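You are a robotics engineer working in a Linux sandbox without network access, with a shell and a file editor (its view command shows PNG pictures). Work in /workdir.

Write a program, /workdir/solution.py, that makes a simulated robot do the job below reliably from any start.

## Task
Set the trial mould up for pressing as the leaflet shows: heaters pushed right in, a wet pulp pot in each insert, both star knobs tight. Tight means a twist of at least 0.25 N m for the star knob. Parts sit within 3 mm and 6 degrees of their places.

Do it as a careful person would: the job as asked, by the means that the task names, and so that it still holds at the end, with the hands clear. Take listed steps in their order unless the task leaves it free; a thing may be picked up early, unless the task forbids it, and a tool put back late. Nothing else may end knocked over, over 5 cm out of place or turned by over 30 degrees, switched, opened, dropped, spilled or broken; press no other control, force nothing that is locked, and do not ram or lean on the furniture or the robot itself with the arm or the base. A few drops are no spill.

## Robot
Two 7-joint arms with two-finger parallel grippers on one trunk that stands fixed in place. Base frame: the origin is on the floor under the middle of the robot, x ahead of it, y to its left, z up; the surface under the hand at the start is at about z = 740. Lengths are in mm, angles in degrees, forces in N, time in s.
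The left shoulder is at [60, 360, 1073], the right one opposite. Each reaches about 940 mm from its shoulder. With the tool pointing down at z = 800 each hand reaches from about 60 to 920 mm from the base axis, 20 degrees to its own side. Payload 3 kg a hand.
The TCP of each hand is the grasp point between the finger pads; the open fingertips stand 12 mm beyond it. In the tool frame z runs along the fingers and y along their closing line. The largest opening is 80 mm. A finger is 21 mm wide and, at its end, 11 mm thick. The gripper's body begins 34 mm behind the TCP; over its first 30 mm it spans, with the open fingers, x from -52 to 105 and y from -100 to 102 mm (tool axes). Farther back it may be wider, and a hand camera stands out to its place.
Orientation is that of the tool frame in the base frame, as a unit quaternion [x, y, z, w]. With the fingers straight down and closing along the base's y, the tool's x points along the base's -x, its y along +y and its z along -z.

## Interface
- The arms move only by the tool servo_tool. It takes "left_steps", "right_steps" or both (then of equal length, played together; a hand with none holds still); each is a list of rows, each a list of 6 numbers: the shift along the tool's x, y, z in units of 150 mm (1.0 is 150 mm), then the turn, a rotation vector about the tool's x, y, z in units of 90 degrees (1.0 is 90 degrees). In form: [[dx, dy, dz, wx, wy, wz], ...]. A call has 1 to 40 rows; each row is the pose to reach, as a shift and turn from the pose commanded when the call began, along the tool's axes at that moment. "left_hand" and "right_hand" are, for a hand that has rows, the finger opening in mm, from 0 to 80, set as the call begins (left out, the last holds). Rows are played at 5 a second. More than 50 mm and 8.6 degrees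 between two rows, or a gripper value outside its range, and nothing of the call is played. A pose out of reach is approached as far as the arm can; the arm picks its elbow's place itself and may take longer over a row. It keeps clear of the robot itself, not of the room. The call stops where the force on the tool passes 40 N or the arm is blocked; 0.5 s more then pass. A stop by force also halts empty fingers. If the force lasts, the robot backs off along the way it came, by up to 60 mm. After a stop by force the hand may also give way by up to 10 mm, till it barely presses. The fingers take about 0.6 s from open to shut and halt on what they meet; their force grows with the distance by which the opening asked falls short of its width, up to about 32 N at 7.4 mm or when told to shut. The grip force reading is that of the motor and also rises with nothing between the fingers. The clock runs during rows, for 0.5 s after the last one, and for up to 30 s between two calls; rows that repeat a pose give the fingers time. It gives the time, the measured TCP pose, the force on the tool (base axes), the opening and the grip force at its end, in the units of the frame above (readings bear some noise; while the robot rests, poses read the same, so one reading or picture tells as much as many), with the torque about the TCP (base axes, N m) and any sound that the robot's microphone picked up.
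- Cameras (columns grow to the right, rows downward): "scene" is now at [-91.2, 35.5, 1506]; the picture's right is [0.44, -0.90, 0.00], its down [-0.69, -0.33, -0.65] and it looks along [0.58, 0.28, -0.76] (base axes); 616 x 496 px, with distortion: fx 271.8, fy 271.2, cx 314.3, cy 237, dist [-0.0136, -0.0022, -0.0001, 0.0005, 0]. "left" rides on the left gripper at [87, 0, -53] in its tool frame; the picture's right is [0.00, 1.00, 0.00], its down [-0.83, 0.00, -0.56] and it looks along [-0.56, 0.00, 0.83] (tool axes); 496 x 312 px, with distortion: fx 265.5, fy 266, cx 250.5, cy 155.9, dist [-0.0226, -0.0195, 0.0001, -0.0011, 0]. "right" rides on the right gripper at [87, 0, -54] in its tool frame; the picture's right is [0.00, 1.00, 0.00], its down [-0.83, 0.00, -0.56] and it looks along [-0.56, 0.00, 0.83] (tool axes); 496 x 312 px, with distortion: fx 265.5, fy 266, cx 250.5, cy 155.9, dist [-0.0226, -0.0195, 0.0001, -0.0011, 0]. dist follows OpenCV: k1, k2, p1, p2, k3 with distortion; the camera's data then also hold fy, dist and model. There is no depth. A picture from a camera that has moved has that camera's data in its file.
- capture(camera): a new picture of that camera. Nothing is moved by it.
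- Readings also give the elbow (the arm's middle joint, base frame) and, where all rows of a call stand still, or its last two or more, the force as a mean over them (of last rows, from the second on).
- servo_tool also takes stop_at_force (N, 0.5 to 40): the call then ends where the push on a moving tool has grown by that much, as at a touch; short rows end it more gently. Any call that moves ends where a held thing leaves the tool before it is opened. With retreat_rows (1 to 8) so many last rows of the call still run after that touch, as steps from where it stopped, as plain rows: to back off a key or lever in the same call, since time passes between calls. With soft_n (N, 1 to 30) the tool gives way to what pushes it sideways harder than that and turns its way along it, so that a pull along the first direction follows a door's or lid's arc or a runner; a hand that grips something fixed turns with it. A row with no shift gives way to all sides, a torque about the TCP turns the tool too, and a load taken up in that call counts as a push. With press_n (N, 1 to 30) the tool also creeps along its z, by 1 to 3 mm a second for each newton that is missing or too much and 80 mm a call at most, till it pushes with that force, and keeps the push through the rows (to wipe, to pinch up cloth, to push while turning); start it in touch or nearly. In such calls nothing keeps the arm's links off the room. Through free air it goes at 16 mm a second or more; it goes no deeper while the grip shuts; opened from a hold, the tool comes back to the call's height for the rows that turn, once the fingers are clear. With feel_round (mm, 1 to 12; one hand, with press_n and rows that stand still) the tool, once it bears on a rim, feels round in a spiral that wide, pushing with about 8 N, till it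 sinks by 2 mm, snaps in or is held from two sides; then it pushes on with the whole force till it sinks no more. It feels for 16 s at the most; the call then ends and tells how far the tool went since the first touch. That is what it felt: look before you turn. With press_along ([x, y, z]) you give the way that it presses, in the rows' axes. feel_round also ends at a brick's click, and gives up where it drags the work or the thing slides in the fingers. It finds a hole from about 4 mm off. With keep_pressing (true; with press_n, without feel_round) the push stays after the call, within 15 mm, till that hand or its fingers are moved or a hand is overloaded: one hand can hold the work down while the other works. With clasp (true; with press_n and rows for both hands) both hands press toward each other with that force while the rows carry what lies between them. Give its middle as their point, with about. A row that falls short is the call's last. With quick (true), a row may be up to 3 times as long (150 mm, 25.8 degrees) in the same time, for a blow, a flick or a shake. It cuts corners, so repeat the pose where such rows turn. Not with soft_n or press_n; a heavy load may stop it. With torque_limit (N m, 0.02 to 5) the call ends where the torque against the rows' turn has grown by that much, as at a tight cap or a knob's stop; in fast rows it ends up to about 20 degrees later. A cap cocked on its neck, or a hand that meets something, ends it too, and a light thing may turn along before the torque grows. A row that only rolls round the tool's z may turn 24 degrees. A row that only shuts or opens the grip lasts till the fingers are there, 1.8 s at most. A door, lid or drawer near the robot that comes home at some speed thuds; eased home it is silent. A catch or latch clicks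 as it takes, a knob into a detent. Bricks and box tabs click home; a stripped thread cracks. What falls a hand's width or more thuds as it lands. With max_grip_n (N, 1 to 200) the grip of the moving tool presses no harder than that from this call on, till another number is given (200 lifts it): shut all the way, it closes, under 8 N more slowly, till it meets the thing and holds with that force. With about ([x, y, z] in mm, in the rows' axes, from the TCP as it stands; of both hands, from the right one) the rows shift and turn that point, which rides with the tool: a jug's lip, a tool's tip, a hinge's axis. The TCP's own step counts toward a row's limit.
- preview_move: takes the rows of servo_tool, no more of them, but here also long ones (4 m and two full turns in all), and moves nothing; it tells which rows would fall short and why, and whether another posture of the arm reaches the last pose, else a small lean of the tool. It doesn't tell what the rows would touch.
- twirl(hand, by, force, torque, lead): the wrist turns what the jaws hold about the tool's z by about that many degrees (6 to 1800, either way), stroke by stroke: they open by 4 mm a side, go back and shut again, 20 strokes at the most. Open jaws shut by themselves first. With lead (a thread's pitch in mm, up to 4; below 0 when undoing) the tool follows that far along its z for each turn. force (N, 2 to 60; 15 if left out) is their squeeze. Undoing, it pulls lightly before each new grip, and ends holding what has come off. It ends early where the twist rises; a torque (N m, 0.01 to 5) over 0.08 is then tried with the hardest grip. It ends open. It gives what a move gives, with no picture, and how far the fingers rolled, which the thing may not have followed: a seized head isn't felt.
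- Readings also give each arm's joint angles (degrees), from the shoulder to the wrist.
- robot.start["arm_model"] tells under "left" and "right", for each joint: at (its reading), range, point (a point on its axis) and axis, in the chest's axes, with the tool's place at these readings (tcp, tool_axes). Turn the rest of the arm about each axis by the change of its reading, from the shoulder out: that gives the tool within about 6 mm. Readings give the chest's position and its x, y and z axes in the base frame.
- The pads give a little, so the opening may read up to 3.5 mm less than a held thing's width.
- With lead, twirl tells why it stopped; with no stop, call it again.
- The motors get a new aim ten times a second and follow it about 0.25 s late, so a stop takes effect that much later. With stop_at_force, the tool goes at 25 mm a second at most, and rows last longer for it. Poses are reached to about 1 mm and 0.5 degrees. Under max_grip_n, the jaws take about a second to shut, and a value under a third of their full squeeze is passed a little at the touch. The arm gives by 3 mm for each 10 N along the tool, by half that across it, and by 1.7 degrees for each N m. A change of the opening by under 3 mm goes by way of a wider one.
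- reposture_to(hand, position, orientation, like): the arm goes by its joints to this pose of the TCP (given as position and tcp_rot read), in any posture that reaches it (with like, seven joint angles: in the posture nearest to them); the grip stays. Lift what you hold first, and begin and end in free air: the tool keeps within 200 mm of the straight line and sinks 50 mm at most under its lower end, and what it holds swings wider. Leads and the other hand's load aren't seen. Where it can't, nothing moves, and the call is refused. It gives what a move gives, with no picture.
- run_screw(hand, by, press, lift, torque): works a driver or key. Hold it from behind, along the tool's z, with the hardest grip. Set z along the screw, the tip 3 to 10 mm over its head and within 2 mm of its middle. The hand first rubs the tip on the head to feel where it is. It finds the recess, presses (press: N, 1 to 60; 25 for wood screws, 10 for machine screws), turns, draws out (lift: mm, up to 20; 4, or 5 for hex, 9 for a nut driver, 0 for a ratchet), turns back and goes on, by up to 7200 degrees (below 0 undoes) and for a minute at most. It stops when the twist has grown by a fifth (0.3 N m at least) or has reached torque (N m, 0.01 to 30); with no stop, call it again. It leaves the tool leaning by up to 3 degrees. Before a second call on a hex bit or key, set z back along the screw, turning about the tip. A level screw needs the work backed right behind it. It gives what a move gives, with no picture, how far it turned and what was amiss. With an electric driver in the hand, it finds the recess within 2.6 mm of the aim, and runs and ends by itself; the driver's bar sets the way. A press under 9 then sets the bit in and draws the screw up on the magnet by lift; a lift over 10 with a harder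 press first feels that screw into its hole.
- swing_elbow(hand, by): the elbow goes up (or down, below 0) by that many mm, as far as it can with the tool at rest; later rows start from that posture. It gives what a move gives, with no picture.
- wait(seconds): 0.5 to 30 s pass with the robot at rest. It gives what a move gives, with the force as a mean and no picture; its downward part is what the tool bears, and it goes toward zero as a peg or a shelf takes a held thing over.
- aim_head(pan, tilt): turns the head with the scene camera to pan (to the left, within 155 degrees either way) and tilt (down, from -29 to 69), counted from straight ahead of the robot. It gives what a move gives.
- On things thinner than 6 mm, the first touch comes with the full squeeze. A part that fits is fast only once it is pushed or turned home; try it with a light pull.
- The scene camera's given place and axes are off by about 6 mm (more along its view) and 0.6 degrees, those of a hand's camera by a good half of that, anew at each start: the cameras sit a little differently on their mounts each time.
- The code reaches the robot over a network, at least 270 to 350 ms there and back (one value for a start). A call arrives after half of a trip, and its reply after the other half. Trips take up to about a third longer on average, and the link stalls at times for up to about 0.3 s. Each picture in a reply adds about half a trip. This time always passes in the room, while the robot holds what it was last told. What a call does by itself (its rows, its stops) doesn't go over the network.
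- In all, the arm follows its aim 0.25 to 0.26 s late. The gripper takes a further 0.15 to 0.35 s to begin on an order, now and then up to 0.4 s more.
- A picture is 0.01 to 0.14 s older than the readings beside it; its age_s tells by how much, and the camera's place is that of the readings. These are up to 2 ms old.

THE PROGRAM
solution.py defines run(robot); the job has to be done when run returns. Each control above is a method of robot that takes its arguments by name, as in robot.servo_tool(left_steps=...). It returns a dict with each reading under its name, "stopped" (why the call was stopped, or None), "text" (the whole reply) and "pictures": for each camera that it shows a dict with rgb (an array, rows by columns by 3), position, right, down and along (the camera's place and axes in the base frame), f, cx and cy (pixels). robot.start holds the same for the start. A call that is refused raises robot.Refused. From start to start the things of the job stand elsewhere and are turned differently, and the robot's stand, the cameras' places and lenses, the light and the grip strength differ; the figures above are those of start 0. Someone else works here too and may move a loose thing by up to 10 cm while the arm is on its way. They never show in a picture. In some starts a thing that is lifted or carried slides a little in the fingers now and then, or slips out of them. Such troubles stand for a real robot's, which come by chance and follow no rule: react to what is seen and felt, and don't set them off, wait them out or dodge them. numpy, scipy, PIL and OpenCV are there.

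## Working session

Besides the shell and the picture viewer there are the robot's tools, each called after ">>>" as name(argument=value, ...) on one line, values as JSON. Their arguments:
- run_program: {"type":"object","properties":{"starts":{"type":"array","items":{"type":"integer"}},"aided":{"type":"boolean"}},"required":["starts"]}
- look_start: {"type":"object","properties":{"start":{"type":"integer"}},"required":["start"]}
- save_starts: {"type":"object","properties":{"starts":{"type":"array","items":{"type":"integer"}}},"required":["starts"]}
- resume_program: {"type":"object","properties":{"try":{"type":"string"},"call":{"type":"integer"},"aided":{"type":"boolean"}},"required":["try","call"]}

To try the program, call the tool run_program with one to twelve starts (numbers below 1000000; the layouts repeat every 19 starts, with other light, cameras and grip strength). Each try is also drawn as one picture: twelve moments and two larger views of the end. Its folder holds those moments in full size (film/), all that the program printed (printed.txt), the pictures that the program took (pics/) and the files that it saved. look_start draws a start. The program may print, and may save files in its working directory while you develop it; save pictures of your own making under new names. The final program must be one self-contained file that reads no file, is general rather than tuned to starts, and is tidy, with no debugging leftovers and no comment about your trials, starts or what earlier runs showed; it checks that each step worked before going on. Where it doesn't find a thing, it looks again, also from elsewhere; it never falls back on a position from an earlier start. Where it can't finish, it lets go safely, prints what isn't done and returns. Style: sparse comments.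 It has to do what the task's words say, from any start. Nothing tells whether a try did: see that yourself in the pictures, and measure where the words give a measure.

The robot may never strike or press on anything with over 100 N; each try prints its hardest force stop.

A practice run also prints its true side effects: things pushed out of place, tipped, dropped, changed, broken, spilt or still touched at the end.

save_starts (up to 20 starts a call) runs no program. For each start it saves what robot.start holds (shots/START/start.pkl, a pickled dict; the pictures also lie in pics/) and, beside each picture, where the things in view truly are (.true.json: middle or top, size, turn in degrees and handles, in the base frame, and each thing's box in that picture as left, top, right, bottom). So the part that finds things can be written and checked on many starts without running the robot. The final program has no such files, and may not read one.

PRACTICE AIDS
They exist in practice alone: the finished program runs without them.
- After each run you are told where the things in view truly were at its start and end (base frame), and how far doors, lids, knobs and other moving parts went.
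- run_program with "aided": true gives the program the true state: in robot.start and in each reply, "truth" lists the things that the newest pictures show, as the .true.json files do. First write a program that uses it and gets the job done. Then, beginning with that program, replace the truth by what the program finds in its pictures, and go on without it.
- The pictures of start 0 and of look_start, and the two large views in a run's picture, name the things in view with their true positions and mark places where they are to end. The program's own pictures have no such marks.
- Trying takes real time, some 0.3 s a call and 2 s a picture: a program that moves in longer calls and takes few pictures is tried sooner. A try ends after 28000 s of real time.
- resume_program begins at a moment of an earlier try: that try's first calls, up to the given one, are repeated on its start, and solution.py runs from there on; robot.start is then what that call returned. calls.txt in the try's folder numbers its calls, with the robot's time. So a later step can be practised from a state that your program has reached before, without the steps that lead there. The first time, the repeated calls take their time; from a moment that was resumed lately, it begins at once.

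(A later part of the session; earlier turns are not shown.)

```bash
cd /workdir && cat dev/ex6.py | cut -c1-260; cut -c1-190 runs/007_start8/printed.txt | head -45; tail -n 12 runs/017_start27/printed.txt | cut -c1-400; grep -h twirl runs/01*/printed.txt | cut -c1-420 | head
```

```text
def V(*a): return np.array(a,float)
def run(robot):
    b=Bot(robot); X,Y=505,100
    def see(h,name,what): b.truth(b.snap(h,name),what)
    b.move('right',[450,-500,1000],ori())
    h='left'
    b.move(h,[500,200,950],ori()); b.move(h,[450,228,900]); b.move(h,[400,228,900])
    for k,(x,y,off) in enumerate(((354,228,0),(324,374,2.5),(393,568,0))):
        c=V(x+off,y,780); t=V(X,Y+64*(k-1),818)
        b.move(h,c+[0,0,60],ori(0),grip=72); b.move(h,c,hold=1); b.move(h,grip=0,hold=4,tag='grip insert'); see(h,f'ins_grip{k}','cavity insert'); b.move(h,c+[0,0,120],hold=1)
        b.move(h,t+[0,0,82],ori(-90)); b.move(h,t+[0,off,20],hold=2); see(h,f'ins_above{k}','cavity insert')
        b.move(h,t+[0,off,-6],step=3,stop_at_force=8,tag='insert in'); see(h,f'ins_in{k}','cavity insert')
        b.move(h,d=V(0,0,-10),step=2,stop_at_force=20,tag='insert push')
        b.move(h,grip=66,hold=3); b.move(h,d=V(0,0,82)); see(h,f'ins_done{k}','cavity insert')
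    for k,(x,y,f) in enumerate(((486,283,4),(396,370,8),(393,453,4))):
        c=V(x,y,778); t=V(X,Y+64*(k-1),826)
        b.move(h,c+[0,0,122],ori(-90),grip=64); b.move(h,c,hold=1); b.move(h,grip=0,hold=8,max_grip_n=f,tag='grip pot'); b.move(h,c+[0,0,122],hold=1); see(h,f'pot_grip{k}','wet pulp pot')
        b.move(h,t+[0,0,74],ori(-90)); b.move(h,t+[0,0,40],hold=2); see(h,f'pot_above{k}','wet pulp pot')
        b.move(h,t+[0,0,-3],step=4,stop_at_force=3,tag='pot in'); see(h,f'pot_in{k}','wet pulp pot')
        b.move(h,grip=64,hold=5); b.move(h,d=V(0,0,70),max_grip_n=200); see(h,f'pot_done{k}','wet pulp pot')
    for k,(x,y) in enumerate(((360,118),(543,-74))):
        c=V(x,y,771); t=V(X,Y+110*(1-2*k),821)
        b.move(h,c+[0,0,129],ori(-90),grip=45); b.move(h,c,hold=1); b.move(h,grip=0,hold=4,tag='grip sleeve'); b.move(h,c+[0,0,129],hold=1)
        b.move(h,t+[0,0,79],ori(-90)); b.move(h,t+[0,0,62],hold=2); see(h,f'sl_above{k}','stop sleeve')
        b.move(h,t+[0,0,-4],step=4,stop_at_force=8,tag='sleeve in'); see(h,f'sl_in{k}','stop sleeve')
        b.move(h,grip=45,hold=3); b.move(h,d=V(0,0,80))
    c=V(615,397,783)
    b.move(h,c+[0,0,117],ori(-70),grip=70); see(h,'plate0','punch plate'); b.move(h,c,step=10,stop_at_force=5,hold=1); b.move(h,grip=0,hold=4,tag='grip plate'); see(h,'plate1','punch plate'); b.move(h,c+[0,0,125],hold=1,tag='lift plate'); see(h,'plate2','punch
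    t=V(X,Y,837)
    b.move(h,t+[0,0,70],ori(-90),step=30); b.move(h,t+[0,0,28],hold=2); see(h,'plate3','punch plate')
    b.move(h,t+[0,0,-5],step=3,stop_at_force=10,tag='plate in'); see(h,'plate4','punch plate')
    b.move(h,d=V(0,0,-10),step=2,stop_at_force=20,tag='plate push'); see(h,'plate5','punch plate')
    b.move(h,grip=66,hold=3); b.move(h,d=V(0,0,100)); see(h,'plate6','punch plate')
    b.move(h,[450,500,1000],ori())
    h='right'
    b.move(h,[500,-320,900]); b.move(h,[520,-320,850])
    for k,(x,y,yaw) in enumerate(((533,-320,-107+120),(620,-208,94-60+30))):
        c=V(x,y,756); t=V(X,Y+110*(2*k-1),864)
        b.move(h,c+[0,0,60],ori(yaw),grip=55,hold=1); see(h,f'knob0{k}','star knob'); b.move(h,c,hold=1); b.move(h,grip=0,hold=4,tag='grip knob'); b.move(h,c+[0,0,130],hold=1); see(h,f'knob1{k}','star knob')
        b.move(h,t+[0,0,22],ori(90)); b.move(h,t+[0,0,6],hold=2); see(h,f'knob2{k}','star knob')
        b.move(h,t+[0,0,-12],step=2,stop_at_force=5,tag='knob on'); see(h,f'knob3{k}','star knob')
        for j in range(4):
            b.last=robot.twirl(hand=h,by=720,force=20,torque=0.4,lead=1.25); b.cmd[h]=b.read(h); b.show(h,'twirl'); print(b.last['text'][:400] if j==0 else ''); see(h,f'knob4{k}{j}','star knob')
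            if b.last['stopped']: break
        b.move(h,grip=55,hold=2); b.move(h,d=V(0,0,60)); see(h,f'knob5{k}','star knob')
    b.move(h,[450,-300,950],ori())
2.5  left cmd [ 450.  500. 1000.] d [-2.6  0.5  0.9] [-0.2 -0.2  0. ] F [0.7, -0.8, 0.1] T [0.03, 0.03, 0.0] w 80.2 0.1 
4.8  right cmd [ 400. -200.  950.] d [ 0.8  1.6 -1. ] [-0.2  0.  -0.1] F [0.9, 0.1, -0.3] T [0.03, 0.03, 0.02] w 80.0 0.0 
6.4  right cmd [ 400. -100.  900.] d [-0.3 -0.2  0.7] [-0.1  0.   0. ] F [-0.6, -0.5, 0.5] T [0.01, 0.03, -0.03] w 80.0 0.0 
7.9  right cmd [400.   0. 900.] d [ 1.  -0.3  0.9] [-0.2  0.   0. ] F [-0.4, -0.3, 0.6] T [0.0, 0.0, 0.01] w 80.0 0.1 
9.1  right cmd [400.  60. 900.] d [ 1.4 -1.2  0.9] [-0.2  0.  -0.1] F [-0.5, 0.5, -0.3] T [0.01, -0.03, 0.0] w 80.0 0.0 
10.7  right cmd [360. 118. 820.] d [-2.  -0.4 -0.8] [-0.1  0.   0. ] F [-0.5, 0.2, 0.8] T [0.0, -0.03, -0.01] w 44.8 0.1 
12.2  right cmd [360. 118. 766.] d [-0.6 -1.3  0. ] [0. 0. 0.] F [0.1, 0.0, -0.1] T [0.03, -0.02, -0.01] w 44.8 0.0 
14.5 grip sleeve right cmd [359.9 117.8 766. ] d [-0.6 -0.8  0. ] [0. 0. 0.] F [-0.6, -0.9, 0.4] T [-0.03, 0.0, 0.02] w 23.8 26.5 
15.7  right cmd [360. 118. 800.] d [-1.5 -0.9 -0.7] [0. 0. 0.] F [-0.4, -0.3, -0.1] T [0.03, 0.01, 0.02] w 23.8 26.9 
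   TRUE stop sleeve [([543.0, -74.0, 758.0], -59.0, 0), ([359.0, 118.0, 792.0], -42.0, 0)]
17.8  right cmd [340. -20. 800.] d [ 0.2 -0.5  1. ] [0.1 0.  0. ] F [-0.4, 0.5, -0.7] T [0.0, 0.02, 0.0] w 23.8 27.0 
18.9  right cmd [340. -20. 770.] d [-0.5  1.5 -0.6] [ 0.  -0.1  0. ] F [0.4, 0.5, 0.3] T [0.01, -0.02, -0.02] w 23.8 26.8 
20.6  right cmd [340. -20. 760.] d [0.4 0.1 5.6] [0. 0. 0.] F [-0.1, 0.3, -0.3] T [-0.04, 0.01, -0.02] w 23.8 26.7 ["stopped in row 4 (right hand): the force on the tool changed by as much a
22.6  right cmd [340.4 -19.9 765.6] d [0. 0. 0.] [0. 0. 0.] F [0.3, 0.4, -0.7] T [-0.04, 0.0, 0.0] w 44.7 0.0 
23.9  right cmd [340.4 -19.9 825.6] d [ 0.9  0.4 -0.1] [ 0.   0.  -0.1] F [0.4, -0.4, -1.2] T [0.02, 0.04, 0.0] w 44.7 0.1 
25.3  right cmd [ 360.  -108.6  824. ] d [-1.4 -1.7  0.3] [ 0.5  0.  -0.2] F [0.9, 0.2, -0.4] T [0.03, 0.03, -0.01] w 35.7 0.0 
26.8  right cmd [ 360.  -108.6  764. ] d [-0.1 -0.4  0.7] [ 0.2  0.  -0.1] F [0.4, -1.2, -0.6] T [-0.02, 0.02, 0.01] w 35.7 0.1 
29.0 grip heater right cmd [ 360.  -108.7  764.2] d [-0.3 -0.2  0.4] [ 0.2  0.  -0.1] F [0.2, 1.3, -0.2] T [-0.02, 0.04, 0.05] w 16.9 27.1 
30.5  right cmd [ 360.  -108.6  824. ] d [1.4 0.2 1. ] [ 0.1  0.1 -0.1] F [0.9, -0.1, -1.2] T [-0.01, 0.04, -0.01] w 16.9 27.2 
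   TRUE cartridge heater [([396.0, -108.0, 824.0], -89.0, 90), ([396.0, -166.0, 764.0], -89.0, 90), ([397.0, -224.0, 764.0], -89.0, 90)]
33.3  right cmd [367. 164. 824.] d [-0.6  0.5 -0.1] [ 0.  -0.2  0.2] F [0.0, -0.4, -0.5] T [0.0, 0.04, -0.01] w 16.9 26.8 
35.0  right cmd [367. 164. 762.] d [-0.6  0.6 -0.2] [ 0.  -0.2  0.2] F [-0.4, 0.3, -0.7] T [0.03, 0.02, 0.01] w 16.9 26.9 
   TRUE cartridge heater [([401.0, 165.0, 761.0], -90.0, 90), ([396.0, -166.0, 764.0], -89.0, 90), ([397.0, -224.0, 764.0], -89.0, 90)]
37.4 in right cmd [378. 164. 762.] d [-0.9  0.9  0.1] [ 0.  -0.3  0.1] F [0.0, -0.9, 2.6] T [0.0, -0.12, -0.05] w 16.9 26.6 
40.0 in right cmd [402. 164. 762.] d [-1.1  1.1  1. ] [ 0.  -0.5  0.2] F [-2.7, 1.5, 2.7] T [0.01, -0.07, 0.04] w 16.9 27.4 
42.9 in right cmd [432. 164. 762.] d [-1.9  2.4  2. ] [0.  0.2 0.1] F [-5.4, -1.7, 6.2] T [-0.02, 0.2, -0.04] w 16.9 26.9 
44.3 in right cmd [440. 164. 762.] d [-8.4 -0.4  2. ] [0.1 0.  0.2] F [-0.6, 0.3, 2.6] T [0.07, -0.04, 0.04] w 16.9 27.1 ["stopped in row 3 (right hand): the force on the tool changed by as 
   TRUE cartridge heater [([467.0, 164.0, 764.0], -90.0, 91), ([396.0, -166.0, 764.0], -89.0, 90), ([397.0, -224.0, 764.0], -89.0, 90)]
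47.2 push right cmd [439.6 163.6 764. ] d [-5.7  0.6 -0.3] [ 0.7 -0.3  0.6] F [-11.9, -4.4, 6.9] T [0.34, -0.17, 0.27] w 16.9 27.1 
   TRUE cartridge heater [([470.0, 164.0, 764.0], -90.0, 91), ([396.0, -166.0, 764.0], -89.0, 90), ([397.0, -224.0, 764.0], -89.0, 90)]
50.2  right cmd [436.8 163.9 763.9] d [-1.6 -0.8  1.5] [ 0.8 -0.5  0.5] F [-0.3, 0.8, 0.0] T [0.05, -0.01, -0.02] w 36.1 0.1 
51.4  right cmd [396.8 163.9 763.9] d [ 3.9 -0.1 -2.1] [ 0.3 -0.2  0.1] F [-0.5, -0.1, 1.1] T [-0.02, 0.01, -0.01] w 36.1 0.0 
   TRUE cartridge heater [([471.0, 164.0, 764.0], -90.0, 90), ([396.0, -166.0, 764.0], -89.0, 90), ([397.0, -224.0, 764.0], -89.0, 90)]
53.6  right cmd [393.  163.9 763.2] d [ 1.   1.7 -1.3] [ 0.3 -0.1  0.1] F [-0.2, -0.1, -0.2] T [0.01, -0.01, -0.02] w 0.0 20.7 
57.2 push2 right cmd [433.3 164.3 762.8] d [-16.1  -0.5  -0.2] [-0.1  0.   0.3] F [-3.5, -1.6, 2.4] T [0.0, -0.03, -0.01] w 0.0 20.7 ["stopped in row 14 (right hand): the force on the tool c
   TRUE cartridge heater [([477.0, 164.0, 764.0], -90.0, 90), ([396.0, -166.0, 764.0], -89.0, 90), ([397.0, -224.0, 764.0], -89.0, 90)]
59.0  right cmd [397.2 163.8 762.6] d [ 1.2  0.1 -1.4] [ 0.  -0.1 -0.2] F [0.0, -0.2, 0.0] T [-0.04, -0.03, -0.01] w 0.0 20.6 
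60.4  right cmd [397.8 163.9 831.9] d [ 1.2  0.  -1.9] [ 0.1 -0.1 -0.2] F [-0.3, 0.3, -0.7] T [-0.01, -0.03, 0.02] w 0.0 20.8 
63.0  right cmd [ 361.  -166.6  824. ] d [1.8 0.5 0. ] [ 0.  -0.2 -0.2] F [-0.2, -0.6, -0.5] T [0.01, -0.04, -0.01] w 36.3 0.1 
64.4  right cmd [ 361.  -166.6  764. ] d [0.7 1.8 1.2] [-0.2 -0.2 -0.1] F [0.1, 0.6, -0.4] T [0.0, 0.01, 0.01] w 36.3 0.0 
66.7 grip heater right cmd [ 361.1 -166.2  764.2] d [0.5 1.5 0.8] [-0.2 -0.2  0. ] F [0.4, 0.5, 0.3] T [-0.02, 0.03, 0.02] w 17.0 26.8 
68.1  right cmd [ 361.  -166.6  824. ] d [ 0.2 -0.1  0.8] [-0.1  0.1  0. ] F [-0.4, 0.4, -1.4] T [0.02, 0.0, 0.02] w 17.0 26.9 
   TRUE cartridge heater [([477.0, 164.0, 764.0], -90.0, 90), ([396.0, -166.0, 825.0], -89.0, 90), ([397.0, -224.0, 764.0], -89.0, 90)]
70.7  right cmd [367. 100. 824.] d [-0.5 -2.   0.5] [ 0.1 -0.2  0. ] F [-0.9, -0.6, -1.3] T [0.05, -0.02, 0.01] w 17.0 26.8 
72.6  right cmd [367. 100. 762.] d [ 0.6 -0.3  0.6] [ 0.1 -0.2 -0.1] F [0.5, 0.1, -0.7] T [0.0, 0.05, 0.0] w 17.0 27.4 
    [(846.0, 122.0)]
844.9 turn 144 right cmd [505.  209.9 852. ] d [ 0.3 -0.5  0. ] [ 0.1  0.1 -0.3] F [0.1, -0.6, -1.1] T [0.02, 0.01, -0.15] w 35.8 29.0 
    [(846.0, 127.0)]
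846.6 turn 149 right cmd [505.  209.9 852. ] d [ 0.3 -0.5  0. ] [ 0.   0.  -0.2] F [-0.2, -0.2, -0.1] T [-0.04, -0.01, -0.07] w 35.8 28.6 
    [(846.0, 132.0)]
848.2 turn 154 right cmd [505.  209.9 852. ] d [ 0.3 -0.5  0. ] [ 0.   0.  -0.3] F [2.2, 2.1, 0.0] T [-0.01, 0.04, -0.11] w 35.8 28.9 
    [(846.0, 137.0)]
849.9 turn 159 right cmd [505.  209.9 852. ] d [ 0.3 -0.5  0. ] [ 0.   0.  -0.4] F [0.6, 0.3, -0.2] T [-0.02, -0.01, -0.17] w 35.8 28.5 
    [(846.0, 142.0)]
852.4  right cmd [505.  209.9 852. ] d [ 0.3 -0.5  0. ] [-0.1  0.  -0.3] F [-0.1, -0.5, 0.7] T [0.01, 0.0, 0.03] w 54.9 0.2 
853.4  right cmd [505.  209.9 892. ] d [-1.7 -1.1 -1.3] [-0.1  0.  -0.3] F [0.2, -0.8, -1.8] T [0.01, 0.01, -0.01] w 54.9 0.1 
   TRUE star knob [([505.0, -10.0, 846.0], -37.0, 0), ([505.0, 210.0, 846.0], 142.0, 0)]
313.7 twirl right cmd [504.7 -10.9 858.1] d [0. 0. 0.] [0. 0. 0.] F [0.3, -0.5, 0.1] T [-0.01, 0.01, 0.0] w 55.8 0.1 ['fingers rolled: 720.0', 'strokes: 5']
368.6 twirl right cmd [504.9 -10.2 855.9] d [0. 0. 0.] [0. 0. 0.] F [0.0, -0.8, -0.3] T [0.0, -0.02, 0.0] w 56.7 0.1 ['fingers rolled: 720.0', 'strokes: 5']
424.8 twirl right cmd [505.1  -9.7 855.6] d [0. 0. 0.] [0. 0. 0.] F [-0.3, 0.0, 0.4] T [-0.01, 0.0, -0.02] w 56.4 0.2 ['fingers rolled: 720.0', 'strokes: 5']
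465.5 twirl right cmd [505.3 -10.4 855.2] d [0. 0. 0.] [0. 0. 0.] F [-0.1, 0.2, -0.5] T [-0.03, -0.01, 0.05] w 55.6 0.1 ['fingers rolled: 245.0', 'strokes: 4', 'stopped: the twist at the wrist rose to the torque asked for']
539.8 twirl right cmd [504.9 209.9 855.9] d [0. 0. 0.] [0. 0. 0.] F [-0.4, 0.6, -0.2] T [0.01, 0.01, 0.0] w 55.6 0.0 ['fingers rolled: 720.0', 'strokes: 6']
594.9 twirl right cmd [504.5 211.4 854.5] d [0. 0. 0.] [0. 0. 0.] F [0.5, -0.1, 0.4] T [0.02, -0.01, 0.04] w 56.8 0.1 ['fingers rolled: 720.0', 'strokes: 6']
651.2 twirl right cmd [504.5 210.9 851.2] d [0. 0. 0.] [0. 0. 0.] F [0.1, 0.2, 0.3] T [-0.01, 0.0, 0.01] w 56.8 0.1 ['fingers rolled: 720.0', 'strokes: 6']
711.8 twirl right cmd [503.5 210.3 853. ] d [0. 0. 0.] [0. 0. 0.] F [0.3, -0.2, 0.5] T [-0.03, 0.0, 0.01] w 80.2 0.1 ['fingers rolled: 690.0', 'strokes: 5']
755.4 twirl right cmd [503.5 210.  854.5] d [0. 0. 0.] [0. 0. 0.] F [-0.3, -0.3, 0.4] T [0.02, -0.04, 0.02] w 56.4 0.1 ['fingers rolled: 287.0', 'strokes: 4', 'stopped: the twist at the wrist rose to the torque asked for']
```

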